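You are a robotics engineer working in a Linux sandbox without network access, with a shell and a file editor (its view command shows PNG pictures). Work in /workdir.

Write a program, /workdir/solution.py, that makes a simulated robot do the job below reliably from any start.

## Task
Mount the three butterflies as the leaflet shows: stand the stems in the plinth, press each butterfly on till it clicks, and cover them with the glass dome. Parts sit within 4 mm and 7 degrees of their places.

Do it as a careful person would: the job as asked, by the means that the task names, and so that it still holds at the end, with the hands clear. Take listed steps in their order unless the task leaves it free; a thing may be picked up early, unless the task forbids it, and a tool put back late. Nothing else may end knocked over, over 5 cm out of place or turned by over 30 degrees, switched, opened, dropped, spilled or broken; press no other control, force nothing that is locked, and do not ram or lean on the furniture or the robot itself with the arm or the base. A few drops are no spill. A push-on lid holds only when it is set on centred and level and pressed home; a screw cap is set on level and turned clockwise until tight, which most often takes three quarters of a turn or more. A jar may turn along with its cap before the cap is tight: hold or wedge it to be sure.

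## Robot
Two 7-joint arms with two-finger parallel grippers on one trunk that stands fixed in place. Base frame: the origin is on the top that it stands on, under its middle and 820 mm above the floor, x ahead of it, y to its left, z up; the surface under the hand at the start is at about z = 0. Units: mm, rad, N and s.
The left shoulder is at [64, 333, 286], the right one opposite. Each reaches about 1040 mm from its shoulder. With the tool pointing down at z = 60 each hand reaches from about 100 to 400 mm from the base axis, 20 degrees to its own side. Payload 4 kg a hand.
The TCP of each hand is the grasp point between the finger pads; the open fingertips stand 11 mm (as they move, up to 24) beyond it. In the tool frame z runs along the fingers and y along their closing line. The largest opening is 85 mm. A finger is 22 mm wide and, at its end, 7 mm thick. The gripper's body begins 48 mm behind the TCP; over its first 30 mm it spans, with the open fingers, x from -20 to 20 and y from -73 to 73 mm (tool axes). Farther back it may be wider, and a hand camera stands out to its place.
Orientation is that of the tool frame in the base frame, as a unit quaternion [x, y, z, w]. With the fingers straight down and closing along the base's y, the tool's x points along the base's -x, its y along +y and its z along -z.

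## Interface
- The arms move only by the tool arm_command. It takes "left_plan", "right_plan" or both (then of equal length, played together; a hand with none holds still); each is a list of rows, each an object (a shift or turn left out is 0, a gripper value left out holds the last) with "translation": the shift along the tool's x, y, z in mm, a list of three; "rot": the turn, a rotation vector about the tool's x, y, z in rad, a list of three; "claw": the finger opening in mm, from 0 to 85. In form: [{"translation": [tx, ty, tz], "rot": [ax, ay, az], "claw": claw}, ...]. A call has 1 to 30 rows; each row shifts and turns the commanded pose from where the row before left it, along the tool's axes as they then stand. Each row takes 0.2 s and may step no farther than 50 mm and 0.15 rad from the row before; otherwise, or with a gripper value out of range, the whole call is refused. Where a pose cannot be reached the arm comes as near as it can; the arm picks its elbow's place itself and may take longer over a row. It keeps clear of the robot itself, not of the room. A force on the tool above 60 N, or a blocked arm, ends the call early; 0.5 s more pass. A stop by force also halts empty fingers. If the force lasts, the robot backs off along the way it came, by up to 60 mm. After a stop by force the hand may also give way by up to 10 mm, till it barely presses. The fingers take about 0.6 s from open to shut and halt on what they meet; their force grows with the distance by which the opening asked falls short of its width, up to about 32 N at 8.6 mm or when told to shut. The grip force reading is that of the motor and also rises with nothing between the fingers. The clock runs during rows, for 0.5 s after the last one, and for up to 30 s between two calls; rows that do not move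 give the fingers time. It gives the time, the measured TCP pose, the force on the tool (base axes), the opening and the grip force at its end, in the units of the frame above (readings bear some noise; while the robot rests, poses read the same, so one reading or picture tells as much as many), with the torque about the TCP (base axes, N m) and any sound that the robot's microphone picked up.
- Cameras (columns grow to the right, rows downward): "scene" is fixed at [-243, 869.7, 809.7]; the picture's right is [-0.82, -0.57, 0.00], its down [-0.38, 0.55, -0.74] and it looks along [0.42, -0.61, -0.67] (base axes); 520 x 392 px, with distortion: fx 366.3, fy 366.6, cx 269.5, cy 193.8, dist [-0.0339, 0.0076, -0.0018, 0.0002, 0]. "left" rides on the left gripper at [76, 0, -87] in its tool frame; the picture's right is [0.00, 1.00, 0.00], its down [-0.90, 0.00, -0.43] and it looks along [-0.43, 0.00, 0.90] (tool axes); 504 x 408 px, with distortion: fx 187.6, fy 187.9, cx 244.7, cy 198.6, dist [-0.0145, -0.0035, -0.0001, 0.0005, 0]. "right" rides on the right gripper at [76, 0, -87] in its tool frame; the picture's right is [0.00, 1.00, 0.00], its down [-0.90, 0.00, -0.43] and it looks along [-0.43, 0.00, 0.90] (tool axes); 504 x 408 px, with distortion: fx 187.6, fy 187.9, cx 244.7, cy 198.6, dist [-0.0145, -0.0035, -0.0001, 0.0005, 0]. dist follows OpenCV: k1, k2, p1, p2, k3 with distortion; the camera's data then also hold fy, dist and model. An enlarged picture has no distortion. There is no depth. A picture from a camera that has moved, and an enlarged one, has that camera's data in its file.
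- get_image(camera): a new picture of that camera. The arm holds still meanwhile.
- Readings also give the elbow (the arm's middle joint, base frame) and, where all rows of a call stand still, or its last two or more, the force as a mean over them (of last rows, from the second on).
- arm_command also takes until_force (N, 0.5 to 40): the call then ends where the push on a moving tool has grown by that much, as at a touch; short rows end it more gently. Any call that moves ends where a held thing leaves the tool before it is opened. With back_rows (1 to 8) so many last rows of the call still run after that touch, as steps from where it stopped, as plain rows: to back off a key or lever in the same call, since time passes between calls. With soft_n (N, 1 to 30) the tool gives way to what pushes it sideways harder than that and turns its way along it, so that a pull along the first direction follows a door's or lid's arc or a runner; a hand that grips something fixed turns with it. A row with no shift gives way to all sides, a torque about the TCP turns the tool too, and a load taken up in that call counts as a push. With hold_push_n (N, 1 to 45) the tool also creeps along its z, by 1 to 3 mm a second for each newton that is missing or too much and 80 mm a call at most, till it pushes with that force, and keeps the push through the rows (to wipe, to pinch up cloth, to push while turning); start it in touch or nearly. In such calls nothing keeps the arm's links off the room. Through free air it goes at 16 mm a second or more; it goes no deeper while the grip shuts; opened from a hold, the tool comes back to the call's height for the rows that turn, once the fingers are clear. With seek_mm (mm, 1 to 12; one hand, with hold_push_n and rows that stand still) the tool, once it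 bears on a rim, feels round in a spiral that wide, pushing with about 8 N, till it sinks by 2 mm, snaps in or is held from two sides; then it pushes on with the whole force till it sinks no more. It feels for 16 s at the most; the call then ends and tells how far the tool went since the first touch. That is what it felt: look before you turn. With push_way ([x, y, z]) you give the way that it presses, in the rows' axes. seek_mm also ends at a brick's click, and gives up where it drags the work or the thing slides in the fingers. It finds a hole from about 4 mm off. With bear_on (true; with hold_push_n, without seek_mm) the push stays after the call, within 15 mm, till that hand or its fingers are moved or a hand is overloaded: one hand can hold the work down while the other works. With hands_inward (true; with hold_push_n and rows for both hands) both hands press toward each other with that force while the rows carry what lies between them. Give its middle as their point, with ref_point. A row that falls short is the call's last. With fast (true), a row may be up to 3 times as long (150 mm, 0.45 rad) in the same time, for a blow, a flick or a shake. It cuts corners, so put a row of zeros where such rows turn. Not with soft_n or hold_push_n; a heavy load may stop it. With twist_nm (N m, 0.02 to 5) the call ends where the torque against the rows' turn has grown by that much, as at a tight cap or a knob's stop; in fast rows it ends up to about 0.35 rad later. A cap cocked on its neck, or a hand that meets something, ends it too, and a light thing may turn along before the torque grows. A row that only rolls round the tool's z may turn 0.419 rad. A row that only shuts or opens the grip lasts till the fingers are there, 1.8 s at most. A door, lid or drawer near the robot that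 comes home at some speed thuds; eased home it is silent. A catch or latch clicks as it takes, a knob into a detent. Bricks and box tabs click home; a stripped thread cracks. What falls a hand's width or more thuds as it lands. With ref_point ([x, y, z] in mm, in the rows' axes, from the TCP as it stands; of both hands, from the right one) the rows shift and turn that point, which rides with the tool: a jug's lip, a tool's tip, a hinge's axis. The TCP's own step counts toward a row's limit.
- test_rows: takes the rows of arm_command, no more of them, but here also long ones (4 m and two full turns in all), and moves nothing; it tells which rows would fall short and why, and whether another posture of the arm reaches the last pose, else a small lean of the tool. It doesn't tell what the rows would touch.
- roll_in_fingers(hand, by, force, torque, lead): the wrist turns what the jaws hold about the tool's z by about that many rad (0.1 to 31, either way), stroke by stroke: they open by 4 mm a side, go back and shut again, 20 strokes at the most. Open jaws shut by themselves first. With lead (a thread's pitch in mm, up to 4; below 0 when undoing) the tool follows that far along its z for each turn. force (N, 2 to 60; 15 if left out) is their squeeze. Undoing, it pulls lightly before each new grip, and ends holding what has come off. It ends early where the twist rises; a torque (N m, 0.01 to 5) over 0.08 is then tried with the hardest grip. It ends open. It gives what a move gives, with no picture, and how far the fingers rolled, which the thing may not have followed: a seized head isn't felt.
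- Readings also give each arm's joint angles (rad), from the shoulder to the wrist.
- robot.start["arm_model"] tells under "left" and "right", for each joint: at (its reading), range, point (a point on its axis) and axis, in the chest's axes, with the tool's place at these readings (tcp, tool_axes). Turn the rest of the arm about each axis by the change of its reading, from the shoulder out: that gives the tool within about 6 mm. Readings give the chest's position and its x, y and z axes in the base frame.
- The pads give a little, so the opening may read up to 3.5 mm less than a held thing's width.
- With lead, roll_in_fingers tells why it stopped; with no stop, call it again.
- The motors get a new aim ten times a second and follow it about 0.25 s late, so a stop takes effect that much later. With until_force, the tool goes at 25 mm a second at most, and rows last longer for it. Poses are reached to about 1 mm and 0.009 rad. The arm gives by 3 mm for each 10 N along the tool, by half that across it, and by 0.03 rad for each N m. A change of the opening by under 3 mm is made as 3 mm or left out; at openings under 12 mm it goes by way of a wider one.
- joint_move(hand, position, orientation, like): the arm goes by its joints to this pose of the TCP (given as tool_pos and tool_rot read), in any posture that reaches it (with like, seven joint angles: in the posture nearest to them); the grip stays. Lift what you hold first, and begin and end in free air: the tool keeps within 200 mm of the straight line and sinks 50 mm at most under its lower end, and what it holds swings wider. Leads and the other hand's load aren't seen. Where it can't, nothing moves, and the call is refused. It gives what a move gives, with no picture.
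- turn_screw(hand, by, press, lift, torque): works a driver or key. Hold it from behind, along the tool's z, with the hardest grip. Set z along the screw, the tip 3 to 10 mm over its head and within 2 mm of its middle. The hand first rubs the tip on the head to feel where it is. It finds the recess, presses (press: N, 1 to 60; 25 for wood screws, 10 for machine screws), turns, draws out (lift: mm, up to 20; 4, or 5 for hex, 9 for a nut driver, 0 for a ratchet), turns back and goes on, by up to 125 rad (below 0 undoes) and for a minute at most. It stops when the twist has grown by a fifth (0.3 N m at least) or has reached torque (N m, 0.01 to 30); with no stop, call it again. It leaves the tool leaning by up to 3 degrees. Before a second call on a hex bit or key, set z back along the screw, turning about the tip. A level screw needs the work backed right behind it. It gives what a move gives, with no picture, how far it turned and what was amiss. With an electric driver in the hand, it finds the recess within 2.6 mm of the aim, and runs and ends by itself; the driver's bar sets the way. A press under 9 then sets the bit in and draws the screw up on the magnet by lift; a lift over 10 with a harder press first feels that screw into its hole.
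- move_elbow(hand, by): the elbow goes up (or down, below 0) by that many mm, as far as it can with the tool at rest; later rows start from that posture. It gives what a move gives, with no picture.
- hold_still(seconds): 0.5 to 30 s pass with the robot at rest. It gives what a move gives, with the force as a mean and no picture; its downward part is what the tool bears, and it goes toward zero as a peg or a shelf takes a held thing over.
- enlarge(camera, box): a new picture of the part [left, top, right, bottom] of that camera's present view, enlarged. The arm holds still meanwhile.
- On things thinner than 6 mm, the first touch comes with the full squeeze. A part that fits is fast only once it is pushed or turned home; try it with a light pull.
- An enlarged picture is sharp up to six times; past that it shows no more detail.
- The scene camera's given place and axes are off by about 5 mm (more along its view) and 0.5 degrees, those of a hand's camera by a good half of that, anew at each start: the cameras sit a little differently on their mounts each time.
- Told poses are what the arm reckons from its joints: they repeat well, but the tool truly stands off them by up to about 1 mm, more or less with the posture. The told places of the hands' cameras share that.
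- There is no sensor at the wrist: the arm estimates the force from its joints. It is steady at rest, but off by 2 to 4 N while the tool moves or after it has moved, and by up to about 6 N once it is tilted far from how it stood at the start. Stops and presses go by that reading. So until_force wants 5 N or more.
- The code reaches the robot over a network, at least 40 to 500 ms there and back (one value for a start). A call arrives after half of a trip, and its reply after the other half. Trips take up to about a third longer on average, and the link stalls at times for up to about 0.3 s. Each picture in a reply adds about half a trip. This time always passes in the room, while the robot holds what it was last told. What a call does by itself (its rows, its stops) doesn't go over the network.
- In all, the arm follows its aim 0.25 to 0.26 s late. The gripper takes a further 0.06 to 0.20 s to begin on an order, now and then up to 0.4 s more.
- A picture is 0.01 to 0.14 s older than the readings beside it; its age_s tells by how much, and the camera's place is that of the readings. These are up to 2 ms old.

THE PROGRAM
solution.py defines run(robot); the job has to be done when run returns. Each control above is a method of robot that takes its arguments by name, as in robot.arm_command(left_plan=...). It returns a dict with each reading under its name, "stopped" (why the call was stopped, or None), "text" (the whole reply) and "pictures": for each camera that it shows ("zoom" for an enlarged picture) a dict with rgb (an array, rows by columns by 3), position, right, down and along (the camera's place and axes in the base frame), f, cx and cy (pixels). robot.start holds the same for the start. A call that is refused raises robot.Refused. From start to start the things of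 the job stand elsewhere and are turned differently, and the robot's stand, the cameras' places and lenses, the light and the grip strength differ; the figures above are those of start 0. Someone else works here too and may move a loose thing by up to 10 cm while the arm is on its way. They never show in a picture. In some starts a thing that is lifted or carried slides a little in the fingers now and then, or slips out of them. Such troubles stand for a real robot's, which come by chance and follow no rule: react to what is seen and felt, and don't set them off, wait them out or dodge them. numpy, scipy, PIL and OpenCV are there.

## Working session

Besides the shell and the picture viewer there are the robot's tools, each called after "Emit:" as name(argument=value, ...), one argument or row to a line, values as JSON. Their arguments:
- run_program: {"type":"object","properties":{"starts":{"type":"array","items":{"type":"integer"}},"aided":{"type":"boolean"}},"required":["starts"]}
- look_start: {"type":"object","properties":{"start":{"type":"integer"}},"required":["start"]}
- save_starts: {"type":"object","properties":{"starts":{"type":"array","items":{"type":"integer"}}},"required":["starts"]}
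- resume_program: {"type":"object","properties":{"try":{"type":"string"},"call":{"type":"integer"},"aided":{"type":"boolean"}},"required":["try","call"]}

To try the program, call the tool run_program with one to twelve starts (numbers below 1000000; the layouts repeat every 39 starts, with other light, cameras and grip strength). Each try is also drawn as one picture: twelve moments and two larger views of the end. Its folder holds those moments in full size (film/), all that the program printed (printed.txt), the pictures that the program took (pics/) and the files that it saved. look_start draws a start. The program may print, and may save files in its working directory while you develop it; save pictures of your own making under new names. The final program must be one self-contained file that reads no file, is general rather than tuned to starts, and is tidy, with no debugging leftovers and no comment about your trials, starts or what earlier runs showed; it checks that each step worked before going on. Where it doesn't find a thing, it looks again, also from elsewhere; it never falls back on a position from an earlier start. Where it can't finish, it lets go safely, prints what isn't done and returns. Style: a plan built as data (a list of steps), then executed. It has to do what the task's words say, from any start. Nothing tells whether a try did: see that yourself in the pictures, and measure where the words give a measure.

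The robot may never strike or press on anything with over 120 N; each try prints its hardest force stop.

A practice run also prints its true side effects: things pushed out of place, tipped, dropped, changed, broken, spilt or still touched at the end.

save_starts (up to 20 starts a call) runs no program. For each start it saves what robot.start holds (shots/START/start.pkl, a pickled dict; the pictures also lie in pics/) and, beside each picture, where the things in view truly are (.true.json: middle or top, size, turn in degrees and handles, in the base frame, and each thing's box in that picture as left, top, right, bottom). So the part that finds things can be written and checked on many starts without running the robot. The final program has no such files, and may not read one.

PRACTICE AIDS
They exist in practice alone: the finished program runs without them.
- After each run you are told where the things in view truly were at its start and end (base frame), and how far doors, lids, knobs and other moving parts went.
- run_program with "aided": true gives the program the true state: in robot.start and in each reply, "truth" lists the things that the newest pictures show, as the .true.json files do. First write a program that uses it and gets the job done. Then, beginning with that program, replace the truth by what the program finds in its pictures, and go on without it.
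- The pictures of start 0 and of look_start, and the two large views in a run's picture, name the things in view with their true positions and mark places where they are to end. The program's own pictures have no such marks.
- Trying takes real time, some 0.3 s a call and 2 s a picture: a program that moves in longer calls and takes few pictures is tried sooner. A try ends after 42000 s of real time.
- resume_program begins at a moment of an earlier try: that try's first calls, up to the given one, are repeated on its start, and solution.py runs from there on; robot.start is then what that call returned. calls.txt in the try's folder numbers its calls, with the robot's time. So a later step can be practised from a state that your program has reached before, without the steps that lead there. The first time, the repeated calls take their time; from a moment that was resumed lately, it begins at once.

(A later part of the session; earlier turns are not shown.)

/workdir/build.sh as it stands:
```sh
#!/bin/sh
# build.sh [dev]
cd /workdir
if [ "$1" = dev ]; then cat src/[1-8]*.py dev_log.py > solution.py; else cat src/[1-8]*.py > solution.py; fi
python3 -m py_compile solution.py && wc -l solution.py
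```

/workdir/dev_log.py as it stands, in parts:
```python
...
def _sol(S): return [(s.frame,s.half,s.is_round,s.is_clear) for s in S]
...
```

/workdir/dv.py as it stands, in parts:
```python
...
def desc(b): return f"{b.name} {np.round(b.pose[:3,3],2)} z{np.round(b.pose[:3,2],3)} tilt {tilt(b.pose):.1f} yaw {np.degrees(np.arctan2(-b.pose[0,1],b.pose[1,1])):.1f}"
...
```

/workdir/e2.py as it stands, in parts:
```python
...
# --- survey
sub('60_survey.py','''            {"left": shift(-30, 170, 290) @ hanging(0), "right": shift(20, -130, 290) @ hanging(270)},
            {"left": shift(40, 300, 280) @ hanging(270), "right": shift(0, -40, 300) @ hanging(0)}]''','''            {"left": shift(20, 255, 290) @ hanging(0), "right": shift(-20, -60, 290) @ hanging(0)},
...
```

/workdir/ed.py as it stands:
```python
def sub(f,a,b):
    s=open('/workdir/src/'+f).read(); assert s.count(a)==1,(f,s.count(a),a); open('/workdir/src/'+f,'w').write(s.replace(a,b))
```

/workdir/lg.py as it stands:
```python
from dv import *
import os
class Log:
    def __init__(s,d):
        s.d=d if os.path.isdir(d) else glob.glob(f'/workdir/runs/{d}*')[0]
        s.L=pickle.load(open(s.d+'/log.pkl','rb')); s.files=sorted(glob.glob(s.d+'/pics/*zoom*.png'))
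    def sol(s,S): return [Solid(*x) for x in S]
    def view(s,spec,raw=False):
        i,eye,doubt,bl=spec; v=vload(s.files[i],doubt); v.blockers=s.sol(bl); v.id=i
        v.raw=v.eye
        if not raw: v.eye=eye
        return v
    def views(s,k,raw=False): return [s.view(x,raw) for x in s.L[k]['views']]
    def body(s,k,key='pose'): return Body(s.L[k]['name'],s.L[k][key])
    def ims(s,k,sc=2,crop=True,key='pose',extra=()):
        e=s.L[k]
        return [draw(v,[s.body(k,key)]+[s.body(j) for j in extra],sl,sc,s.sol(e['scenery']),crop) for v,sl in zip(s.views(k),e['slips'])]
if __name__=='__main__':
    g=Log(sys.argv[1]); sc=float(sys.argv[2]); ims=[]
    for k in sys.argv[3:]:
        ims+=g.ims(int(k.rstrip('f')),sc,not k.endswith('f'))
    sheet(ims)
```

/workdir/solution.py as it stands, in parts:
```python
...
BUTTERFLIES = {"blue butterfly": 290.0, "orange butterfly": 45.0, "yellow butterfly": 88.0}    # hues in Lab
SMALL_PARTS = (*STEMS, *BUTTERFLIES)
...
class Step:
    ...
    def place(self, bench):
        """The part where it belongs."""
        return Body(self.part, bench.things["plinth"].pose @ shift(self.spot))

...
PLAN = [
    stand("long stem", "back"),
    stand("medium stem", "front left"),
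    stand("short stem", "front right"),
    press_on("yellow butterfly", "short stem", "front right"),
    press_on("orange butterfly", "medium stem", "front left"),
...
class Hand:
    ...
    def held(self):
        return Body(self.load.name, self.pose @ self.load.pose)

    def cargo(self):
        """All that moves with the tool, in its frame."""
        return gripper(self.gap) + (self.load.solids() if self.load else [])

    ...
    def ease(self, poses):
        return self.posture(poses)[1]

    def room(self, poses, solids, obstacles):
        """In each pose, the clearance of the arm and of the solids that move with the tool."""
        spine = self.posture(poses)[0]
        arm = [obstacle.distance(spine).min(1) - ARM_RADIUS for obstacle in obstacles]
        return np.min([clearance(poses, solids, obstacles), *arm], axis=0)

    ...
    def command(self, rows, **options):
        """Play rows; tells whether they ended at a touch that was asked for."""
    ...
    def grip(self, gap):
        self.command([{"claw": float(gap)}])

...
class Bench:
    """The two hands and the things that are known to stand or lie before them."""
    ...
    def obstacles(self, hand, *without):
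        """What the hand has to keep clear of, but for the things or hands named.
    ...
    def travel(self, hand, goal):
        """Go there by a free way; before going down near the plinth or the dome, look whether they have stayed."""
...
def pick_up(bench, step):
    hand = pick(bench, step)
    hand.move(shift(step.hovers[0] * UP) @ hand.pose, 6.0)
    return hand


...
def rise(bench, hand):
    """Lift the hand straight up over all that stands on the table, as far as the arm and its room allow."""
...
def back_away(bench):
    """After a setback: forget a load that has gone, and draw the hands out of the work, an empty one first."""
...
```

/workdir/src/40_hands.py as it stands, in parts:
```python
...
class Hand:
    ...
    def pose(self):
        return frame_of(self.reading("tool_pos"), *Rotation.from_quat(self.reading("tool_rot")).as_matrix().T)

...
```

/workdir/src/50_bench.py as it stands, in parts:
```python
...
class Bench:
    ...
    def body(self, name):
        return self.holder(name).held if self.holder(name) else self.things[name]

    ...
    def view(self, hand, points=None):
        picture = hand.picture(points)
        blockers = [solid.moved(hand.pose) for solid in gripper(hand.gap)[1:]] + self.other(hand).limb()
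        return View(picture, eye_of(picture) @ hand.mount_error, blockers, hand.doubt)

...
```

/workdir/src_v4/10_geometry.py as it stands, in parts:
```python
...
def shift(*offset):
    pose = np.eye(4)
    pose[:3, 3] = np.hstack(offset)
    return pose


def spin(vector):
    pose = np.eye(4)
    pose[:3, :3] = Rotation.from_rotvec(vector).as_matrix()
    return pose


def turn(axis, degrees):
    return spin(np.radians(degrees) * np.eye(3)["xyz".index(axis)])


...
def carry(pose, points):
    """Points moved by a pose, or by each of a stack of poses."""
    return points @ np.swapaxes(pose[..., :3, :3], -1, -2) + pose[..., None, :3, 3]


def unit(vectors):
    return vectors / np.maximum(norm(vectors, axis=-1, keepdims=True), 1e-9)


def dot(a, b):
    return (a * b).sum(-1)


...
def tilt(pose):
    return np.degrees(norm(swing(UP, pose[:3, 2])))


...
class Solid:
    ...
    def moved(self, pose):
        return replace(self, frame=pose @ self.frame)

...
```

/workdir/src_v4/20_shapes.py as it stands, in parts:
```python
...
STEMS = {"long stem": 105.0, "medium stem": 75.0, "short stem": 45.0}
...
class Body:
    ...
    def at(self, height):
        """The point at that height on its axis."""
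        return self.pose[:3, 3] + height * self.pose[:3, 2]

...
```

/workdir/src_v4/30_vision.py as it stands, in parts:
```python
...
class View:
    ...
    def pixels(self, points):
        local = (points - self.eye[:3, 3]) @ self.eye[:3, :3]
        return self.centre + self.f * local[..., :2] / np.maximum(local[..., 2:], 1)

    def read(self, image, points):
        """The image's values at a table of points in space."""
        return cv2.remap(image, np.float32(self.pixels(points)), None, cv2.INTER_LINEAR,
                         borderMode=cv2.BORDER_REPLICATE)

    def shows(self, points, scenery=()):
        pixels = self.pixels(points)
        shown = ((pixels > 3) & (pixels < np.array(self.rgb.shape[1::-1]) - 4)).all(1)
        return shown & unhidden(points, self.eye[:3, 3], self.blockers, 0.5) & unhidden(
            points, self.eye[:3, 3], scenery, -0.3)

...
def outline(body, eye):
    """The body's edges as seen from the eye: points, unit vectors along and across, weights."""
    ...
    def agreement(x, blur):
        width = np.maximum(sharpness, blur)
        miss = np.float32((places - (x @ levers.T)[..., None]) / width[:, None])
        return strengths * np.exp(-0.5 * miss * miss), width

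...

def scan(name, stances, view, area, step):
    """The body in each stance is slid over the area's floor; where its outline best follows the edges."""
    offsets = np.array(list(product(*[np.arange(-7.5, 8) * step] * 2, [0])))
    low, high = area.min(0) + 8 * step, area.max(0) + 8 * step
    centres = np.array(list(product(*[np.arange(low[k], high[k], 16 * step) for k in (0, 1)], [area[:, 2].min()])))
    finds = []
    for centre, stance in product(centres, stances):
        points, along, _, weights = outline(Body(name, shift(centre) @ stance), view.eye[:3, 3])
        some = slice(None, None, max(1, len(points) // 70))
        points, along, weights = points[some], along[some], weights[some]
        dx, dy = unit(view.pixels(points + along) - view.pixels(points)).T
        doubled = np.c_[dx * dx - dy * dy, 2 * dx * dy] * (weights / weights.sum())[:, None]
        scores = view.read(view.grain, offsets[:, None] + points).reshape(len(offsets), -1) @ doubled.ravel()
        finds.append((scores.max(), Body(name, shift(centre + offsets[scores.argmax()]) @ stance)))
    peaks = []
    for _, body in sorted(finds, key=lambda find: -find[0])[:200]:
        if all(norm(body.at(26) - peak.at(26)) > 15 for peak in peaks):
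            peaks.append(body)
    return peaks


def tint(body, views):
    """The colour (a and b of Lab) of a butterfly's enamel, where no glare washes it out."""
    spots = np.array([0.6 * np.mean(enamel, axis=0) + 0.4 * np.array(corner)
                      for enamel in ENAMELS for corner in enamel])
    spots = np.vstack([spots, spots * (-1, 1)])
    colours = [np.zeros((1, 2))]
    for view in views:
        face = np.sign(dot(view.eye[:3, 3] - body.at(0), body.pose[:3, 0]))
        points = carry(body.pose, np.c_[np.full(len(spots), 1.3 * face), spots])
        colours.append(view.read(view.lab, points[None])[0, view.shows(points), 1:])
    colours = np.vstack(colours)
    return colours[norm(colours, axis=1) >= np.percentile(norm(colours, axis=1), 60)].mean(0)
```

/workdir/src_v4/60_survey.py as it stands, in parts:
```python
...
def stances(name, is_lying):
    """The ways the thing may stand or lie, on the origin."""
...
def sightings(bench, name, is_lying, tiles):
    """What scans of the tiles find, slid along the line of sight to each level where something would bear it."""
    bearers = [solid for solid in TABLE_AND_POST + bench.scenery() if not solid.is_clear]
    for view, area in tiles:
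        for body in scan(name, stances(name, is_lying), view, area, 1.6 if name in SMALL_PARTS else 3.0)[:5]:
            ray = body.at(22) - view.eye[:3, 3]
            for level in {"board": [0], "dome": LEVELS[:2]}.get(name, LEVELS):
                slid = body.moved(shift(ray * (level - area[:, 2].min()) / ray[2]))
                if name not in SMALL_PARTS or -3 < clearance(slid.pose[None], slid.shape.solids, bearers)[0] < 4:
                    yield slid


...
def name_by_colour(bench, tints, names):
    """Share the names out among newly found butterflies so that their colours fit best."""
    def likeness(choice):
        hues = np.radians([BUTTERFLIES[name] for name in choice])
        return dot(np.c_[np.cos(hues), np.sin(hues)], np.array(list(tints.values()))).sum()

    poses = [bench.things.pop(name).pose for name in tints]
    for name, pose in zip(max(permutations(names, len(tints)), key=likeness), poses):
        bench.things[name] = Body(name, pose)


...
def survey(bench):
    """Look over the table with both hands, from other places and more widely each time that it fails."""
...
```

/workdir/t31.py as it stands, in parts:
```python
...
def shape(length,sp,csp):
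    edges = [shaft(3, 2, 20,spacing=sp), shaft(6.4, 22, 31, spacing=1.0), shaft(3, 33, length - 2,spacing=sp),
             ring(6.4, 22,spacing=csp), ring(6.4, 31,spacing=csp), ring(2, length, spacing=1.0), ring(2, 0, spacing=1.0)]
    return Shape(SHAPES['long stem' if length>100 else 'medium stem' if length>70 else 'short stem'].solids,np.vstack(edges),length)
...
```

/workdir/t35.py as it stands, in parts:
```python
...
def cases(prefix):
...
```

```bash
cd /workdir && cat > e1.py <<'E'
from ed import sub
sub('30_vision.py','''def scan(name, stances, view, area, step):''','''def likeness(body, offsets, view):
    """For each offset of the body, how well its outline follows the view's edges (1 at best).

    Edges that run on past the ends of a stem count against it.
    """
    points, along, _, weights = outline(body, view.eye[:3, 3])
    some = slice(None, None, max(1, len(points) // 70))
    points, along, weights = points[some], along[some], weights[some]
    dx, dy = unit(view.pixels(points + along) - view.pixels(points)).T
    doubled = np.c_[dx * dx - dy * dy, 2 * dx * dy] * (weights / weights.sum())[:, None]

    def scores(run_on):
        places = offsets[:, None] + points + run_on * body.shape.length * body.pose[:3, 2]
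        return view.read(view.grain, places).reshape(len(offsets), -1) @ doubled.ravel()

    return scores(0) - (np.maximum(np.maximum(scores(-1), scores(1)), 0) if body.name in STEMS else 0)


def scan(name, stances, view, area, step):''')
sub('30_vision.py','''        points, along, _, weights = outline(Body(name, shift(centre) @ stance), view.eye[:3, 3])
        some = slice(None, None, max(1, len(points) // 70))
        points, along, weights = points[some], along[some], weights[some]
        dx, dy = unit(view.pixels(points + along) - view.pixels(points)).T
        doubled = np.c_[dx * dx - dy * dy, 2 * dx * dy] * (weights / weights.sum())[:, None]
        scores = view.read(view.grain, offsets[:, None] + points).reshape(len(offsets), -1) @ doubled.ravel()
''','''        scores = likeness(Body(name, shift(centre) @ stance), offsets, view)
''')
sub('30_vision.py','''def tint(body, views):''','''def propped(stem, view, views):
    """A stem as one view has it, slid and tipped in its lines of sight till all the views agree best."""
    collar = shift(stem.at(26))
    ray = unit(stem.at(26) - view.eye[:3, 3])
    offsets, hinge = np.outer(np.arange(-70, 15), ray), unit(np.cross(ray, stem.pose[:3, 2]))
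    tipped = [stem.moved(collar @ spin(np.radians(angle) * hinge) @ inv(collar)) for angle in range(-60, 61, 2)]
    scores = np.array([sum(likeness(body, offsets, other) for other in views) for body in tipped])
    angle, offset = np.unravel_index(scores.argmax(), scores.shape)
    return tipped[angle].moved(shift(offsets[offset]))


def tint(body, views):''')
sub('60_survey.py','def likeness(choice):','def agreement(choice):')
sub('60_survey.py','key=likeness)','key=agreement)')
E
python3 e1.py; cat > t36.py <<'E'
from t35 import *
for g,k,e,tiles in list(cases('026'))[int(sys.argv[1])::2]:
    c=np.array(e['truth']['centre']); print(g.d[-7:],k,e['name'],c)
    views=[v for v,_ in tiles]
    for v,a in tiles:
        if not v.shows(c[None])[0] or not ((a.min(0)<c)&(c<a.max(0)))[:2].all(): continue
        t=time.process_time(); P=scan(e['name'],stances(e['name'],True),v,a,1.6)[:8]; t=time.process_time()-t
        s=' '.join(f"{likeness(b,np.zeros((1,3)),v)[0]:.2f}{'*' if norm(np.cross(b.at(b.shape.length/2)-c,unit(c-v.eye[:3,3])))<20 else ''}" for b in P)
        t2=time.process_time(); Q=[propped(b,v,views) for b in P[:3]]; t2=time.process_time()-t2
        print('  ',v.id,s,'|',[(round(float(norm(b.at(b.shape.length/2)-c))),round(tilt(b.pose))) for b in Q],f'{t:.1f}s {t2:.1f}s')
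E
export OMP_NUM_THREADS=1 OPENBLAS_NUM_THREADS=1; python3 t36.py 0 > o1.txt & python3 t36.py 1 > o2.txt; wait; cat o1.txt o2.txt
```

```text
start73 126 long stem [ 316. -176.   26.]
   50 0.34* 0.31 0.29 0.28 0.28 0.28 0.28 0.28 | [(3, 102), (162, 82), (80, 88)] 25.8s 1.0s
   52 0.33* 0.32 0.31 0.30 0.28 0.27 0.27 0.27 | [(8, 98), (56, 100), (55, 92)] 26.7s 1.0s
start73 323 long stem [ 316. -176.   26.]
   130 0.37 0.31* 0.31 0.30 0.29 0.29 0.28 0.29 | [(151, 36), (18, 130), (174, 80)] 32.8s 2.0s
start73 566 long stem [ 316. -176.   26.]
   212 0.42* 0.38 0.37 0.36 0.33 0.31 0.32 0.32 | [(43, 92), (66, 93), (53, 99)] 34.6s 2.1s
   216 0.39* 0.35 0.33 0.30 0.28 0.29 0.29 0.28 | [(2, 108), (61, 69), (130, 40)] 33.7s 2.0s
start75 123 long stem [ 371. -280.   11.]
   50 0.45* 0.35 0.35 0.33 0.32 0.32 0.32 0.31 | [(2, 100), (223, 99), (284, 92)] 26.8s 1.0s
   51 0.31 0.30 0.30 0.29 0.30 0.26* 0.29 0.27 | [(214, 80), (129, 86), (92, 66)] 24.9s 1.0s
   52 0.60* 0.33 0.32 0.34 0.31 0.29* 0.29 0.30 | [(2, 102), (99, 98), (99, 88)] 25.8s 1.0s
   53 0.34* 0.34 0.32 0.31 0.30 0.30 0.30 0.30 | [(5, 78), (97, 80), (100, 99)] 27.1s 1.1s
start73 203 long stem [ 316. -176.   26.]
   84 0.43* 0.38 0.37 0.36 0.33 0.33 0.32 0.31 | [(44, 92), (66, 95), (89, 96)] 33.1s 2.2s
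   88 0.39* 0.33 0.33 0.30 0.29 0.28 0.27 0.28 | [(2, 108), (59, 73), (130, 40)] 32.8s 2.0s
start73 439 long stem [ 316. -176.   26.]
   172 0.33* 0.32 0.30 0.30 0.30 0.29 0.29 0.27 | [(1, 108), (64, 55), (100, 80)] 32.7s 2.1s
   176 0.35 0.32 0.32 0.31 0.30* 0.28 0.28 0.27 | [(54, 100), (234, 92), (56, 87)] 33.9s 2.0s
start73 685 long stem [ 316. -176.   26.]
   260 0.37 0.32* 0.30 0.30 0.29 0.28 0.28 0.28 | [(151, 36), (17, 130), (65, 47)] 32.9s 2.0s
```

```bash
cd /workdir && cat > e1.py <<'E'
from ed import sub
sub('30_vision.py','''    def scores(run_on):
        places = offsets[:, None] + points + run_on * body.shape.length * body.pose[:3, 2]
        return view.read(view.grain, places).reshape(len(offsets), -1) @ doubled.ravel()

    return scores(0) - (np.maximum(np.maximum(scores(-1), scores(1)), 0) if body.name in STEMS else 0)
''','''    def scores(places):
        return view.read(view.grain, offsets[:, None] + places).reshape(len(offsets), -1) @ doubled.ravel()

    return scores(points) - (np.maximum(scores(points - 45 * body.pose[:3, 2]), 0) if body.name in STEMS else 0)
''')
sub('30_vision.py','past the ends of a stem','past the foot of a stem')
E
python3 e1.py; sed -i "s/P=scan(e\['name'\],stances(e\['name'\],True),v,a,1.6)/P=scan('short stem',stances('short stem',True),v,a,1.6)/; s/norm(np.cross(b.at(b.shape.length\/2)-c/norm(np.cross(b.at(STEMS[e['name']]\/2)-c/; s/propped(b,v,views)/propped(Body(e['name'],b.pose),v,views)/" t36.py
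export OMP_NUM_THREADS=1 OPENBLAS_NUM_THREADS=1; python3 t36.py 0 > o1.txt & python3 t36.py 1 > o2.txt; wait; cat o1.txt o2.txt
```

```text
start73 126 long stem [ 316. -176.   26.]
   50 0.37 0.35 0.35 0.34 0.33 0.31 0.29 0.30 | [(159, 136), (75, 149), (89, 150)] 5.3s 0.7s
   52 0.45 0.36 0.35 0.30* 0.29 0.29 0.26 0.25 | [(195, 86), (143, 46), (207, 56)] 5.5s 0.7s
start73 323 long stem [ 316. -176.   26.]
   130 0.37 0.34 0.33 0.26 0.26 0.26 0.25 0.25 | [(135, 32), (152, 32), (176, 96)] 6.6s 1.4s
start73 566 long stem [ 316. -176.   26.]
   212 0.33 0.32 0.32 0.29 0.30 0.30 0.29 0.29 | [(178, 128), (143, 136), (32, 41)] 6.9s 1.4s
   216 0.31 0.32 0.30* 0.30 0.29 0.29 0.28 0.28 | [(134, 106), (94, 37), (2, 108)] 6.9s 1.4s
start75 123 long stem [ 371. -280.   11.]
   50 0.35 0.34 0.34 0.32 0.31 0.31 0.29 0.29 | [(261, 97), (190, 60), (204, 91)] 5.5s 0.7s
   51 0.38 0.32 0.31 0.30 0.30 0.29 0.25 0.25 | [(189, 148), (206, 30), (118, 88)] 5.4s 0.7s
   52 0.46* 0.32 0.31 0.31 0.31 0.30 0.28 0.28 | [(13, 127), (236, 88), (136, 142)] 5.5s 0.7s
   53 0.43 0.31 0.31 0.29 0.28 0.30 0.29 0.28 | [(243, 86), (163, 40), (51, 135)] 5.6s 0.6s
start73 203 long stem [ 316. -176.   26.]
   84 0.34 0.32 0.31 0.30 0.30 0.29 0.29 0.30 | [(31, 41), (167, 130), (142, 134)] 6.7s 1.4s
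   88 0.32 0.30 0.31 0.31* 0.29 0.29 0.28 0.27 | [(133, 92), (162, 37), (141, 150)] 6.6s 1.3s
start73 439 long stem [ 316. -176.   26.]
   172 0.39 0.35 0.35 0.34 0.31 0.29 0.28 0.28 | [(151, 41), (87, 150), (83, 149)] 6.8s 1.4s
   176 0.34 0.34 0.33 0.32 0.29* 0.29 0.29 0.24 | [(127, 143), (142, 46), (233, 94)] 6.8s 1.3s
start73 685 long stem [ 316. -176.   26.]
   260 0.37 0.33 0.32 0.27 0.26 0.26 0.26 0.24 | [(135, 32), (175, 117), (154, 33)] 6.8s 1.5s
```

```bash
cd /workdir && cat > t37.py <<'E'
from t35 import *
def bars(view, area, length):
    """ridge detector"""
    centre=np.r_[area.mean(0)[:2],area[:,2].min()]; half=int(norm(np.ptp(area,axis=0)[:2])/2)
    grid=np.dstack([*np.mgrid[-half:half,-half:half],np.zeros((2*half,2*half))])
    finds=[]
    for heading in range(0,180,3):
        frame=shift(centre)@turn('z',heading)
        P=carry(frame,grid.reshape(-1,3)).reshape(grid.shape)
        lab=cv2.blur(view.read(view.lab,P),(3,5))
        l,r=(lab-np.roll(lab,k,1) for k in (6,-6))
        ridge=np.maximum(dot(l,r),0); ridge/= ridge+0.5*dot(l-r,l-r)+8**2
        ridge*=((P>area.min(0))&(P<area.max(0)))[...,:2].all(2)&(lab[...,2]>1.5*abs(lab[...,1]))&(lab[...,2]>15)
        s=cv2.blur(ridge,(1,int(length*.7)))
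        s=s-np.maximum(np.roll(s,int(length),0),np.roll(s,-int(length),0))
        pk=(s==cv2.dilate(s,np.ones((31,15))))&(s>.15)
        finds+=[(a,p,heading) for a,p in zip(s[pk],P[pk])]
    out=[]
    for f in sorted(finds,key=lambda f:-f[0]):
        if all(norm(f[1]-o[1])>20 for o in out): out.append(f)
    return out
for g,k,e,tiles in list(cases('026'))[int(sys.argv[1])::2]:
    c=np.array(e['truth']['centre']); print(g.d[-7:],k,e['name'],c)
    for v,a in tiles:
        if not v.shows(c[None])[0] or not ((a.min(0)<c)&(c<a.max(0)))[:2].all(): continue
        t=time.process_time(); P=bars(v,a,STEMS[e['name']])[:8]; t=time.process_time()-t
        print('  ',v.id,' '.join(f"{s:.2f}{'*' if norm(np.cross(p-c,unit(c-v.eye[:3,3])))<25 else ''}" for s,p,h in P),f'{t:.1f}s')
E
export OMP_NUM_THREADS=1 OPENBLAS_NUM_THREADS=1; python3 t37.py 0 > o1.txt & python3 t37.py 1 > o2.txt; wait; cat o1.txt o2.txt
```

```text
start73 126 long stem [ 316. -176.   26.]
   50 0.87* 0.71 0.68 0.68* 0.59 0.58 0.54 0.46 1.1s
   52 0.83* 0.73 0.66 0.64 0.59 0.55 0.53 0.53 1.1s
start73 323 long stem [ 316. -176.   26.]
   130 0.75* 0.64 0.64* 0.59 0.49 0.48 0.43 0.42 1.4s
start73 566 long stem [ 316. -176.   26.]
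   212 0.90* 0.80* 0.68 0.68 0.68 0.66 0.65 0.63 1.4s
   216 0.90* 0.81 0.80 0.78 0.75 0.70 0.59 0.53 1.4s
start75 123 long stem [ 371. -280.   11.]
   50 0.68* 0.67 0.63 0.58 0.56 0.51 0.49 0.49 1.1s
   51 0.72 0.68 0.60 0.54 0.52 0.51* 0.51 0.50 1.1s
   52 0.85 0.81 0.75 0.66 0.61 0.60 0.58 0.57* 1.1s
   53 0.75 0.68 0.67 0.63 0.62 0.62 0.55 0.52* 1.1s
start73 203 long stem [ 316. -176.   26.]
   84 0.91* 0.81 0.68 0.68 0.67 0.66 0.64 0.60 1.5s
   88 0.90* 0.81 0.80 0.76 0.74* 0.74 0.70 0.55 1.4s
start73 439 long stem [ 316. -176.   26.]
   172 0.85* 0.79* 0.57 0.48 0.47 0.45 0.43 0.39 1.4s
   176 0.89* 0.72 0.72 0.71 0.66 0.64 0.64 0.64 1.4s
start73 685 long stem [ 316. -176.   26.]
   260 0.73* 0.69 0.66* 0.62 0.55 0.43 0.42 0.40 1.3s
```

```bash
cd /workdir && cat > e1.py <<'E'
from ed import sub
sub('30_vision.py','''    def scores(places):
        return view.read(view.grain, offsets[:, None] + places).reshape(len(offsets), -1) @ doubled.ravel()

    return scores(points) - (np.maximum(scores(points - 45 * body.pose[:3, 2]), 0) if body.name in STEMS else 0)
''','''    def match(places):
        return view.read(view.grain, offsets[:, None] + places).reshape(len(offsets), -1) @ doubled.ravel()

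    scores, span = match(points), body.shape.length * body.pose[:3, 2]
    if body.name in STEMS and scores.max() > 0.2:
        scores -= np.maximum(match(points - span), match(points + span)).clip(0)
    return scores
''')
sub('30_vision.py','past the foot of a stem','past the ends of a stem')
sub('60_survey.py','''            ray = body.at(22) - view.eye[:3, 3]
''','''            if is_lying and name in STEMS:
                yield propped(body, view, [other for other, _ in tiles])
            ray = body.at(22) - view.eye[:3, 3]
''')
E
python3 e1.py; cat > dev_scatter.py <<'E'

# ---- dev: scatter the parts, then survey from each lookout
def scatter(robot):
    bench=Bench(robot); survey(bench)
    rng=np.random.default_rng(int(bench.hands[0].lens['rgb'].sum())%10**6)
    for step in PLAN[:6]:
        try:
            hand=pick_up(bench,step); a=hand.held.at(0); b=step.place(bench).at(step.hovers[0])
            for _ in range(20):
                goal=shift((b-a)*rng.uniform(0.1,1)+np.r_[rng.normal(0,12,2),rng.uniform(0,30)])@hand.pose
                if hand.room(goal[None],hand.cargo(),bench.obstacles(hand))[0]>5 and hand.ease(goal[None])[0]>0: bench.travel(hand,goal); break
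            print('DROP',desc(hand.held)); hand.grip(hand.gap+8); hand.command(3*[{}]); hand.load=None; del bench.things[step.part]
            rise(bench,hand)
        except Setback as s: print('Setback',s); back_away(bench)
    CASES=[]
    global find
    _find=find
    def find(bench,names,tiles):
        if names is BUTTERFLIES: CASES.append(dict(doubts=bench.doubts,things={n:b.pose for n,b in bench.things.items()},tiles=[((v.id,v.eye,v.doubt,_sol(v.blockers)),a) for v,a in tiles]))
        elif names is not STEMS: _find(bench,names,tiles)
    for n in SMALL_PARTS: bench.things.pop(n,None)
    T={}
    for d in (1,2,3):
        bench.doubts=d
        try: survey(bench)
        except Setback as s: print(s)
        for h in ('left','right'): T.update({t['name']:t for t in robot.get_image(camera=h)['truth'] if 'size' in t})
    pickle.dump((CASES,T),open('cases.pkl','wb'))
_run=scatter
E
./build.sh dev && cat dev_scatter.py >> solution.py
```

```text
1800 solution.py
```

Emit:
run_program(
  starts=[42,51,57,58,60,62],
  aided=true,
)

```text
start 42: the program ran to its end; ended at 275 s after 240 calls; force stops 0; side effects: none; picture: runs/029_start42/film.png
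truly, at the start (base frame, mm): long brass stem middle [315.0, -203.0, 65.0], turned -90.0 degrees; medium brass stem middle [239.0, -203.0, 50.0], turned -90.0 degrees; short brass stem middle [277.0, -203.0, 35.0], turned -90.0 degrees; glass dome middle [229.0, -84.0, 98.0], turned 13.0 degrees; blue enamel butterfly middle [213.0, -421.0, 38.0], turned -90.0 degrees; orange enamel butterfly middle [297.0, -421.0, 38.0], turned -90.0 degrees; yellow enamel butterfly middle [255.0, -421.0, 38.0], turned -90.0 degrees; nail lamp plug middle [618.0, -150.0, 260.0], turned -90.0 degrees; wax warmer plug middle [618.0, 50.0, 260.0], turned -90.0 degrees; battery charger plug middle [618.0, -505.0, 260.0], turned -90.0 degrees; curling wand plug middle [618.0, -440.0, 260.0], turned -90.0 degrees; nail lamp cord middle [603.0, -141.0, 81.0]; toothbrush charger plug middle [618.0, -350.0, 260.0], turned -90.0 degrees; wax warmer cord middle [604.0, 61.0, 83.0]; curling wand cord middle [500.0, -446.0, 49.0]; oil diffuser plug middle [618.0, -640.0, 260.0], turned -90.0 degrees
truly, at the end (base frame, mm): long brass stem middle [322.0, -250.0, 27.0], turned -92.0 degrees; medium brass stem middle [238.0, -188.0, 29.0], turned -33.0 degrees; short brass stem middle [265.0, -266.0, 57.0], turned -91.0 degrees; glass dome middle [229.0, -83.0, 98.0], turned 13.0 degrees; blue enamel butterfly middle [279.0, -347.0, 56.0], turned -90.0 degrees; orange enamel butterfly middle [284.0, -386.0, 30.0], turned -90.0 degrees; yellow enamel butterfly middle [253.0, -329.0, 56.0], turned -90.0 degrees; curling wand switch middle [235.0, -530.0, 44.0], turned to -0.0 degrees (shut 0.0, open 50.0); rechargeable cell middle [341.0, -531.0, 8.0], turned -70.0 degrees; display plinth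 middle [275.0, -306.0, 21.0], turned -90.0 degrees; lavender oil bottle pump middle [349.0, -715.0, 157.0], slid to -0.0 (shut 0.0, open 14.0); curling wand middle [240.0, -630.0, 18.0], turned -90.0 degrees; butterfly parts board middle [275.0, -250.0, 13.0], turned -90.0 degrees; curling wand cord middle [500.0, -446.0, 49.0]; curling wand plug middle [618.0, -440.0, 260.0], turned -90.0 degrees; nail lamp button middle [505.0, -275.0, 109.0], slid to -0.0 (shut 0.0, open 3.0)
truly, parts that move: wax heat dial turns from 0 (shut) to 140 (open) degrees: 0 at the start, 0 to 0 on the way, 0 at the end; lavender oil bottle pump slides from 0 (shut) to 14 (open) mm: -0 at the start, -0 to -0 on the way, -0 at the end; nail lamp button slides from 0 (shut) to 3 (open) mm: -0 at the start, -0 to -0 on the way, -0 at the end; curling wand switch turns from 0 (shut) to 50 (open) degrees: -0 at the start, -0 to -0 on the way, -0 at the end; oil diffuser lid turns from 0 (shut) to 100 (open) degrees: -0 at the start, -0 to -0 on the way, -0 at the end; roller heater switch turns from 0 (shut) to 50 (open) degrees: -0 at the start, -0 to -0 on the way, -0 at the end; roller heater lid turns from 0 (shut) to 95 (open) degrees: -0 at the start, -0 to -0 on the way, -0 at the end; hair dryer switch turns from 0 (shut) to 50 (open) degrees: -0 at the start, -0 to -0 on the way, -0 at the end

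start 51: the program ran to its end; ended at 308 s after 252 calls; force stops 0; side effects: none; picture: runs/029_start51/film.png
truly, at the start (base frame, mm): long brass stem middle [365.0, -203.0, 65.0], turned -90.0 degrees; medium brass stem middle [289.0, -203.0, 50.0], turned -90.0 degrees; short brass stem middle [257.0, -172.0, 31.0], turned 77.0 degrees; glass dome middle [352.0, -74.0, 98.0], turned 58.0 degrees; blue enamel butterfly middle [263.0, -421.0, 38.0], turned -90.0 degrees; orange enamel butterfly middle [347.0, -421.0, 38.0], turned -90.0 degrees; yellow enamel butterfly middle [305.0, -421.0, 38.0], turned -90.0 degrees; battery charger plug middle [668.0, -505.0, 260.0], turned -90.0 degrees; wax warmer plug middle [668.0, 50.0, 260.0], turned -90.0 degrees; curling wand plug middle [668.0, -440.0, 260.0], turned -90.0 degrees; lavender oil bottle pump middle [399.0, -715.0, 157.0], slid to -0.0 (shut 0.0, open 14.0); nail lamp plug middle [668.0, -150.0, 260.0], turned -90.0 degrees; curling wand cord middle [550.0, -446.0, 49.0]; rechargeable cell middle [391.0, -531.0, 8.0], turned -70.0 degrees; curling wand switch middle [285.0, -530.0, 44.0], turned to -0.0 degrees (shut 0.0, open 50.0); oil diffuser plug middle [668.0, -640.0, 260.0], turned -90.0 degrees
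truly, at the end (base frame, mm): long brass stem middle [463.0, -327.0, 7.0], turned -102.0 degrees; medium brass stem middle [454.0, -221.0, 6.0], turned 9.0 degrees; short brass stem middle [296.0, -236.0, 31.0], turned 83.0 degrees; glass dome middle [352.0, -74.0, 98.0], turned 58.0 degrees; blue enamel butterfly middle [275.0, -386.0, 13.0], turned 1.0 degrees; orange enamel butterfly middle [364.0, -384.0, 14.0], turned -161.0 degrees; yellow enamel butterfly middle [330.0, -395.0, 13.0], turned -132.0 degrees; curling wand switch middle [285.0, -530.0, 44.0], turned to -0.0 degrees (shut 0.0, open 50.0); rechargeable cell middle [391.0, -531.0, 8.0], turned -70.0 degrees; lavender oil bottle pump middle [399.0, -715.0, 157.0], slid to -0.0 (shut 0.0, open 14.0); display plinth middle [325.0, -306.0, 21.0], turned -90.0 degrees; curling wand middle [290.0, -630.0, 18.0], turned -90.0 degrees; butterfly parts board middle [325.0, -250.0, 13.0], turned -90.0 degrees; curling wand cord middle [550.0, -446.0, 49.0]; curling wand plug middle [668.0, -440.0, 260.0], turned -90.0 degrees; nail lamp button middle [555.0, -275.0, 109.0], slid to -0.0 (shut 0.0, open 3.0)
truly, parts that move: lavender oil bottle pump slides from 0 (shut) to 14 (open) mm: -0 at the start, -0 to -0 on the way, -0 at the end; curling wand switch turns from 0 (shut) to 50 (open) degrees: -0 at the start, -0 to -0 on the way, -0 at the end; wax heat dial turns from 0 (shut) to 140 (open) degrees: 0 at the start, 0 to 0 on the way, 0 at the end; oil diffuser lid turns from 0 (shut) to 100 (open) degrees: -0 at the start, -0 to -0 on the way, -0 at the end; nail lamp button slides from 0 (shut) to 3 (open) mm: -0 at the start, -0 to -0 on the way, -0 at the end; roller heater switch turns from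 0 (shut) to 50 (open) degrees: -0 at the start, -0 to -0 on the way, -0 at the end; roller heater lid turns from 0 (shut) to 95 (open) degrees: -0 at the start, -0 to -0 on the way, -0 at the end; hair dryer switch turns from 0 (shut) to 50 (open) degrees: -0 at the start, -0 to -0 on the way, -0 at the end

start 57: the program ran to its end; ended at 363 s after 244 calls; force stops 0; side effects: none; picture: runs/029_start57/film.png
truly, at the start (base frame, mm): long brass stem middle [315.0, -203.0, 65.0], turned -90.0 degrees; medium brass stem middle [239.0, -203.0, 50.0], turned -90.0 degrees; glass dome middle [298.0, -94.0, 98.0], turned -87.0 degrees; blue enamel butterfly middle [213.0, -421.0, 38.0], turned -90.0 degrees; orange enamel butterfly middle [297.0, -421.0, 38.0], turned -90.0 degrees; yellow enamel butterfly middle [255.0, -421.0, 38.0], turned -90.0 degrees; nail lamp plug middle [618.0, -150.0, 260.0], turned -90.0 degrees; wax warmer plug middle [618.0, 50.0, 260.0], turned -90.0 degrees; oil diffuser plug middle [618.0, -640.0, 260.0], turned -90.0 degrees; lavender oil bottle pump middle [349.0, -715.0, 157.0], slid to -0.0 (shut 0.0, open 14.0); oil diffuser lid middle [490.0, -700.0, 108.0], turned to -0.0 degrees (shut 0.0, open 100.0); battery charger plug middle [618.0, -505.0, 260.0], turned -90.0 degrees; perfume bottle middle [524.0, -603.0, 510.0], turned -91.0 degrees; curling wand plug middle [618.0, -440.0, 260.0], turned -90.0 degrees; perfume bottle middle [530.0, -658.0, 521.0], turned -89.0 degrees; perfume bottle middle [539.0, -533.0, 515.0], turned -92.0 degrees
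truly, at the end (base frame, mm): long brass stem middle [302.0, -290.0, 87.0], turned -91.0 degrees; medium brass stem middle [261.0, -235.0, 46.0], turned -90.0 degrees; short brass stem middle [222.0, -169.0, 31.0], turned -14.0 degrees; glass dome middle [298.0, -94.0, 98.0], turned -87.0 degrees; blue enamel butterfly middle [214.0, -371.0, 18.0], turned -41.0 degrees; orange enamel butterfly middle [203.0, -363.0, 13.0], turned -46.0 degrees; yellow enamel butterfly middle [333.0, -341.0, 23.0], turned -145.0 degrees; curling wand switch middle [235.0, -530.0, 44.0], turned to -0.0 degrees (shut 0.0, open 50.0); rechargeable cell middle [341.0, -531.0, 8.0], turned -70.0 degrees; display plinth middle [275.0, -306.0, 21.0], turned -90.0 degrees; lavender oil bottle pump middle [349.0, -715.0, 157.0], slid to -0.0 (shut 0.0, open 14.0); curling wand middle [240.0, -630.0, 18.0], turned -90.0 degrees; butterfly parts board middle [275.0, -250.0, 13.0], turned -90.0 degrees; curling wand cord middle [500.0, -446.0, 49.0]; curling wand plug middle [618.0, -440.0, 260.0], turned -90.0 degrees; nail lamp button middle [505.0, -275.0, 109.0], slid to -0.0 (shut 0.0, open 3.0)
truly, parts that move: lavender oil bottle pump slides from 0 (shut) to 14 (open) mm: -0 at the start, -0 to -0 on the way, -0 at the end; oil diffuser lid turns from 0 (shut) to 100 (open) degrees: -0 at the start, -0 to -0 on the way, -0 at the end; wax heat dial turns from 0 (shut) to 140 (open) degrees: 0 at the start, 0 to 0 on the way, 0 at the end; curling wand switch turns from 0 (shut) to 50 (open) degrees: -0 at the start, -0 to -0 on the way, -0 at the end; ring box lid turns from 0 (shut) to 115 (open) degrees: -0 at the start, -0 to -0 on the way, -0 at the end; nail lamp button slides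 from 0 (shut) to 3 (open) mm: -0 at the start, -0 to -0 on the way, -0 at the end; roller heater switch turns from 0 (shut) to 50 (open) degrees: -0 at the start, -0 to -0 on the way, -0 at the end; roller heater lid turns from 0 (shut) to 95 (open) degrees: -0 at the start, -0 to -0 on the way, -0 at the end

start 58: the program ran to its end; ended at 316 s after 236 calls; force stops 0; side effects: none; picture: runs/029_start58/film.png
truly, at the start (base frame, mm): long brass stem middle [315.0, -203.0, 65.0], turned -90.0 degrees; medium brass stem middle [239.0, -203.0, 50.0], turned -90.0 degrees; short brass stem middle [348.0, -196.0, 31.0], turned 45.0 degrees; glass dome middle [241.0, -13.0, 94.0], turned -116.0 degrees; blue enamel butterfly middle [213.0, -421.0, 38.0], turned -90.0 degrees; orange enamel butterfly middle [297.0, -421.0, 38.0], turned -90.0 degrees; yellow enamel butterfly middle [255.0, -421.0, 38.0], turned -90.0 degrees; oil diffuser plug middle [618.0, -640.0, 260.0], turned -90.0 degrees; battery charger plug middle [618.0, -505.0, 260.0], turned -90.0 degrees; oil diffuser lid middle [490.0, -700.0, 108.0], turned to -0.0 degrees (shut 0.0, open 100.0); lavender oil bottle pump middle [349.0, -715.0, 157.0], slid to -0.0 (shut 0.0, open 14.0); wax warmer plug middle [618.0, 50.0, 260.0], turned -90.0 degrees; nail lamp plug middle [618.0, -150.0, 260.0], turned -90.0 degrees; curling wand plug middle [618.0, -440.0, 260.0], turned -90.0 degrees; perfume bottle middle [524.0, -603.0, 510.0], turned -91.0 degrees; oil diffuser cord middle [603.0, -629.0, 83.0]
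truly, at the end (base frame, mm): long brass stem middle [309.0, -228.0, 61.0], turned -90.0 degrees; medium brass stem middle [224.0, -258.0, 26.0], turned -112.0 degrees; short brass stem middle [347.0, -197.0, 31.0], turned 44.0 degrees; glass dome middle [241.0, -13.0, 94.0], turned -116.0 degrees; blue enamel butterfly middle [255.0, -399.0, 30.0], turned -90.0 degrees; orange enamel butterfly middle [271.0, -363.0, 46.0], turned -90.0 degrees; yellow enamel butterfly middle [250.0, -310.0, 39.0], turned -159.0 degrees; curling wand switch middle [235.0, -530.0, 44.0], turned to -0.0 degrees (shut 0.0, open 50.0); rechargeable cell middle [340.0, -531.0, 8.0], turned -70.0 degrees; display plinth middle [275.0, -306.0, 21.0], turned -90.0 degrees; lavender oil bottle pump middle [349.0, -715.0, 157.0], slid to -0.0 (shut 0.0, open 14.0); curling wand middle [240.0, -630.0, 18.0], turned -90.0 degrees; butterfly parts board middle [275.0, -250.0, 13.0], turned -90.0 degrees; curling wand cord middle [500.0, -447.0, 49.0]; curling wand plug middle [618.0, -440.0, 260.0], turned -90.0 degrees; nail lamp button middle [505.0, -275.0, 109.0], slid to -0.0 (shut 0.0, open 3.0)
truly, parts that move: oil diffuser lid turns from 0 (shut) to 100 (open) degrees: -0 at the start, -0 to -0 on the way, -0 at the end; lavender oil bottle pump slides from 0 (shut) to 14 (open) mm: -0 at the start, -0 to -0 on the way, -0 at the end; wax heat dial turns from 0 (shut) to 140 (open) degrees: 0 at the start, 0 to 0 on the way, 0 at the end; curling wand switch turns from 0 (shut) to 50 (open) degrees: -0 at the start, -0 to -0 on the way, -0 at the end; ring box lid turns from 0 (shut) to 115 (open) degrees: -0 at the start, -0 to -0 on the way, -0 at the end; nail lamp button slides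 from 0 (shut) to 3 (open) mm: -0 at the start, -0 to -0 on the way, -0 at the end; roller heater switch turns from 0 (shut) to 50 (open) degrees: -0 at the start, -0 to -0 on the way, -0 at the end; roller heater lid turns from 0 (shut) to 95 (open) degrees: -0 at the start, -0 to -0 on the way, -0 at the end

start 60: the program ran to its end; ended at 298 s after 242 calls; force stops 0; side effects: none; picture: runs/029_start60/film.png
truly, at the start (base frame, mm): long brass stem middle [315.0, -203.0, 65.0], turned -90.0 degrees; medium brass stem middle [239.0, -203.0, 50.0], turned -90.0 degrees; short brass stem middle [196.0, -200.0, 31.0], turned -157.0 degrees; glass dome middle [292.0, -63.0, 98.0], turned 139.0 degrees; blue enamel butterfly middle [213.0, -421.0, 38.0], turned -90.0 degrees; orange enamel butterfly middle [297.0, -421.0, 38.0], turned -90.0 degrees; yellow enamel butterfly middle [255.0, -421.0, 38.0], turned -90.0 degrees; nail lamp plug middle [618.0, -150.0, 260.0], turned -90.0 degrees; battery charger plug middle [618.0, -505.0, 260.0], turned -90.0 degrees; curling wand plug middle [618.0, -440.0, 260.0], turned -90.0 degrees; wax warmer plug middle [618.0, 50.0, 260.0], turned -90.0 degrees; nail lamp cord middle [603.0, -142.0, 81.0]; wax heat dial middle [387.0, -10.0, 40.0], turned to 0.0 degrees (shut 0.0, open 140.0); toothbrush charger plug middle [618.0, -350.0, 260.0], turned -90.0 degrees; wax warmer middle [475.0, -10.0, 38.0], turned -90.0 degrees; perfume bottle middle [539.0, -533.0, 515.0], turned -92.0 degrees
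truly, at the end (base frame, mm): long brass stem middle [300.0, -252.0, 37.0], turned 9.0 degrees; medium brass stem middle [268.0, -274.0, 72.0], turned -91.0 degrees; short brass stem middle [207.0, -250.0, 15.0], turned -179.0 degrees; glass dome middle [292.0, -63.0, 98.0], turned 139.0 degrees; blue enamel butterfly middle [345.0, -304.0, 23.0], turned -108.0 degrees; orange enamel butterfly middle [315.0, -398.0, 14.0], turned -147.0 degrees; yellow enamel butterfly middle [203.0, -333.0, 21.0], turned -101.0 degrees; curling wand switch middle [235.0, -530.0, 44.0], turned to -0.0 degrees (shut 0.0, open 50.0); rechargeable cell middle [340.0, -531.0, 8.0], turned -70.0 degrees; display plinth middle [275.0, -306.0, 21.0], turned -90.0 degrees; lavender oil bottle pump middle [349.0, -715.0, 157.0], slid to -0.0 (shut 0.0, open 14.0); curling wand middle [240.0, -630.0, 18.0], turned -90.0 degrees; butterfly parts board middle [275.0, -250.0, 13.0], turned -90.0 degrees; curling wand cord middle [500.0, -447.0, 49.0]; curling wand plug middle [618.0, -440.0, 260.0], turned -90.0 degrees; nail lamp button middle [505.0, -275.0, 109.0], slid to -0.0 (shut 0.0, open 3.0)
truly, parts that move: wax heat dial turns from 0 (shut) to 140 (open) degrees: 0 at the start, 0 to 0 on the way, 0 at the end; lavender oil bottle pump slides from 0 (shut) to 14 (open) mm: -0 at the start, -0 to -0 on the way, -0 at the end; oil diffuser lid turns from 0 (shut) to 100 (open) degrees: -0 at the start, -0 to -0 on the way, -0 at the end; curling wand switch turns from 0 (shut) to 50 (open) degrees: -0 at the start, -0 to -0 on the way, -0 at the end; ring box lid turns from 0 (shut) to 115 (open) degrees: -0 at the start, -0 to -0 on the way, -0 at the end; nail lamp button slides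 from 0 (shut) to 3 (open) mm: -0 at the start, -0 to -0 on the way, -0 at the end; roller heater switch turns from 0 (shut) to 50 (open) degrees: -0 at the start, -0 to -0 on the way, -0 at the end; roller heater lid turns from 0 (shut) to 95 (open) degrees: -0 at the start, -0 to -0 on the way, -0 at the end

start 62: the program ran to its end; ended at 311 s after 231 calls; force stops 0; side effects: none; picture: runs/029_start62/film.png
truly, at the start (base frame, mm): long brass stem middle [365.0, -153.0, 65.0], turned -90.0 degrees; medium brass stem middle [289.0, -153.0, 50.0], turned -90.0 degrees; short brass stem middle [327.0, -153.0, 35.0], turned -90.0 degrees; glass dome middle [239.0, -35.0, 96.0], turned 45.0 degrees; blue enamel butterfly middle [263.0, -371.0, 38.0], turned -90.0 degrees; orange enamel butterfly middle [347.0, -371.0, 38.0], turned -90.0 degrees; yellow enamel butterfly middle [305.0, -371.0, 38.0], turned -90.0 degrees; nail lamp plug middle [668.0, -100.0, 260.0], turned -90.0 degrees; lavender oil bottle pump middle [399.0, -665.0, 157.0], slid to -0.0 (shut 0.0, open 14.0); wax warmer plug middle [668.0, 100.0, 260.0], turned -90.0 degrees; oil diffuser lid middle [540.0, -650.0, 108.0], turned to -0.0 degrees (shut 0.0, open 100.0); oil diffuser plug middle [668.0, -590.0, 260.0], turned -90.0 degrees; battery charger plug middle [668.0, -455.0, 260.0], turned -90.0 degrees; nail lamp cord middle [653.0, -92.0, 81.0]; lavender oil bottle middle [405.0, -665.0, 67.0], turned -90.0 degrees; nail lamp button middle [555.0, -225.0, 109.0], slid to -0.0 (shut 0.0, open 3.0)
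truly, at the end (base frame, mm): long brass stem middle [371.0, -131.0, 26.0], turned 62.0 degrees; medium brass stem middle [303.0, -218.0, 72.0], turned -88.0 degrees; short brass stem middle [315.0, -184.0, 31.0], turned -88.0 degrees; glass dome middle [239.0, -35.0, 96.0], turned 45.0 degrees; blue enamel butterfly middle [332.0, -266.0, 56.0], turned -91.0 degrees; orange enamel butterfly middle [330.0, -356.0, 30.0], turned -91.0 degrees; yellow enamel butterfly middle [277.0, -329.0, 13.0], turned -5.0 degrees; curling wand switch middle [285.0, -480.0, 44.0], turned to -0.0 degrees (shut 0.0, open 50.0); rechargeable cell middle [390.0, -481.0, 8.0], turned -70.0 degrees; display plinth middle [325.0, -256.0, 21.0], turned -90.0 degrees; lavender oil bottle pump middle [399.0, -665.0, 157.0], slid to -0.0 (shut 0.0, open 14.0); curling wand middle [290.0, -580.0, 18.0], turned -90.0 degrees; butterfly parts board middle [325.0, -200.0, 13.0], turned -90.0 degrees; curling wand cord middle [550.0, -397.0, 49.0]; curling wand plug middle [668.0, -390.0, 260.0], turned -90.0 degrees; nail lamp button middle [555.0, -225.0, 109.0], slid to -0.0 (shut 0.0, open 3.0)
truly, parts that move: lavender oil bottle pump slides from 0 (shut) to 14 (open) mm: -0 at the start, -0 to -0 on the way, -0 at the end; oil diffuser lid turns from 0 (shut) to 100 (open) degrees: -0 at the start, -0 to -0 on the way, -0 at the end; nail lamp button slides from 0 (shut) to 3 (open) mm: -0 at the start, -0 to -0 on the way, -0 at the end; diffuser button slides from 0 (shut) to 3 (open) mm: -0 at the start, -0 to -0 on the way, -0 at the end; curling wand switch turns from 0 (shut) to 50 (open) degrees: -0 at the start, -0 to -0 on the way, -0 at the end; wax heat dial turns from 0 (shut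) to 140 (open) degrees: 0 at the start, 0 to 0 on the way, 0 at the end; sprung minus contact slides from 0 (shut) to 4 (open) mm: -0 at the start, -0 to -0 on the way, -0 at the end; roller heater switch turns from 0 (shut) to 50 (open) degrees: -0 at the start, -0 to -0 on the way, -0 at the end
```

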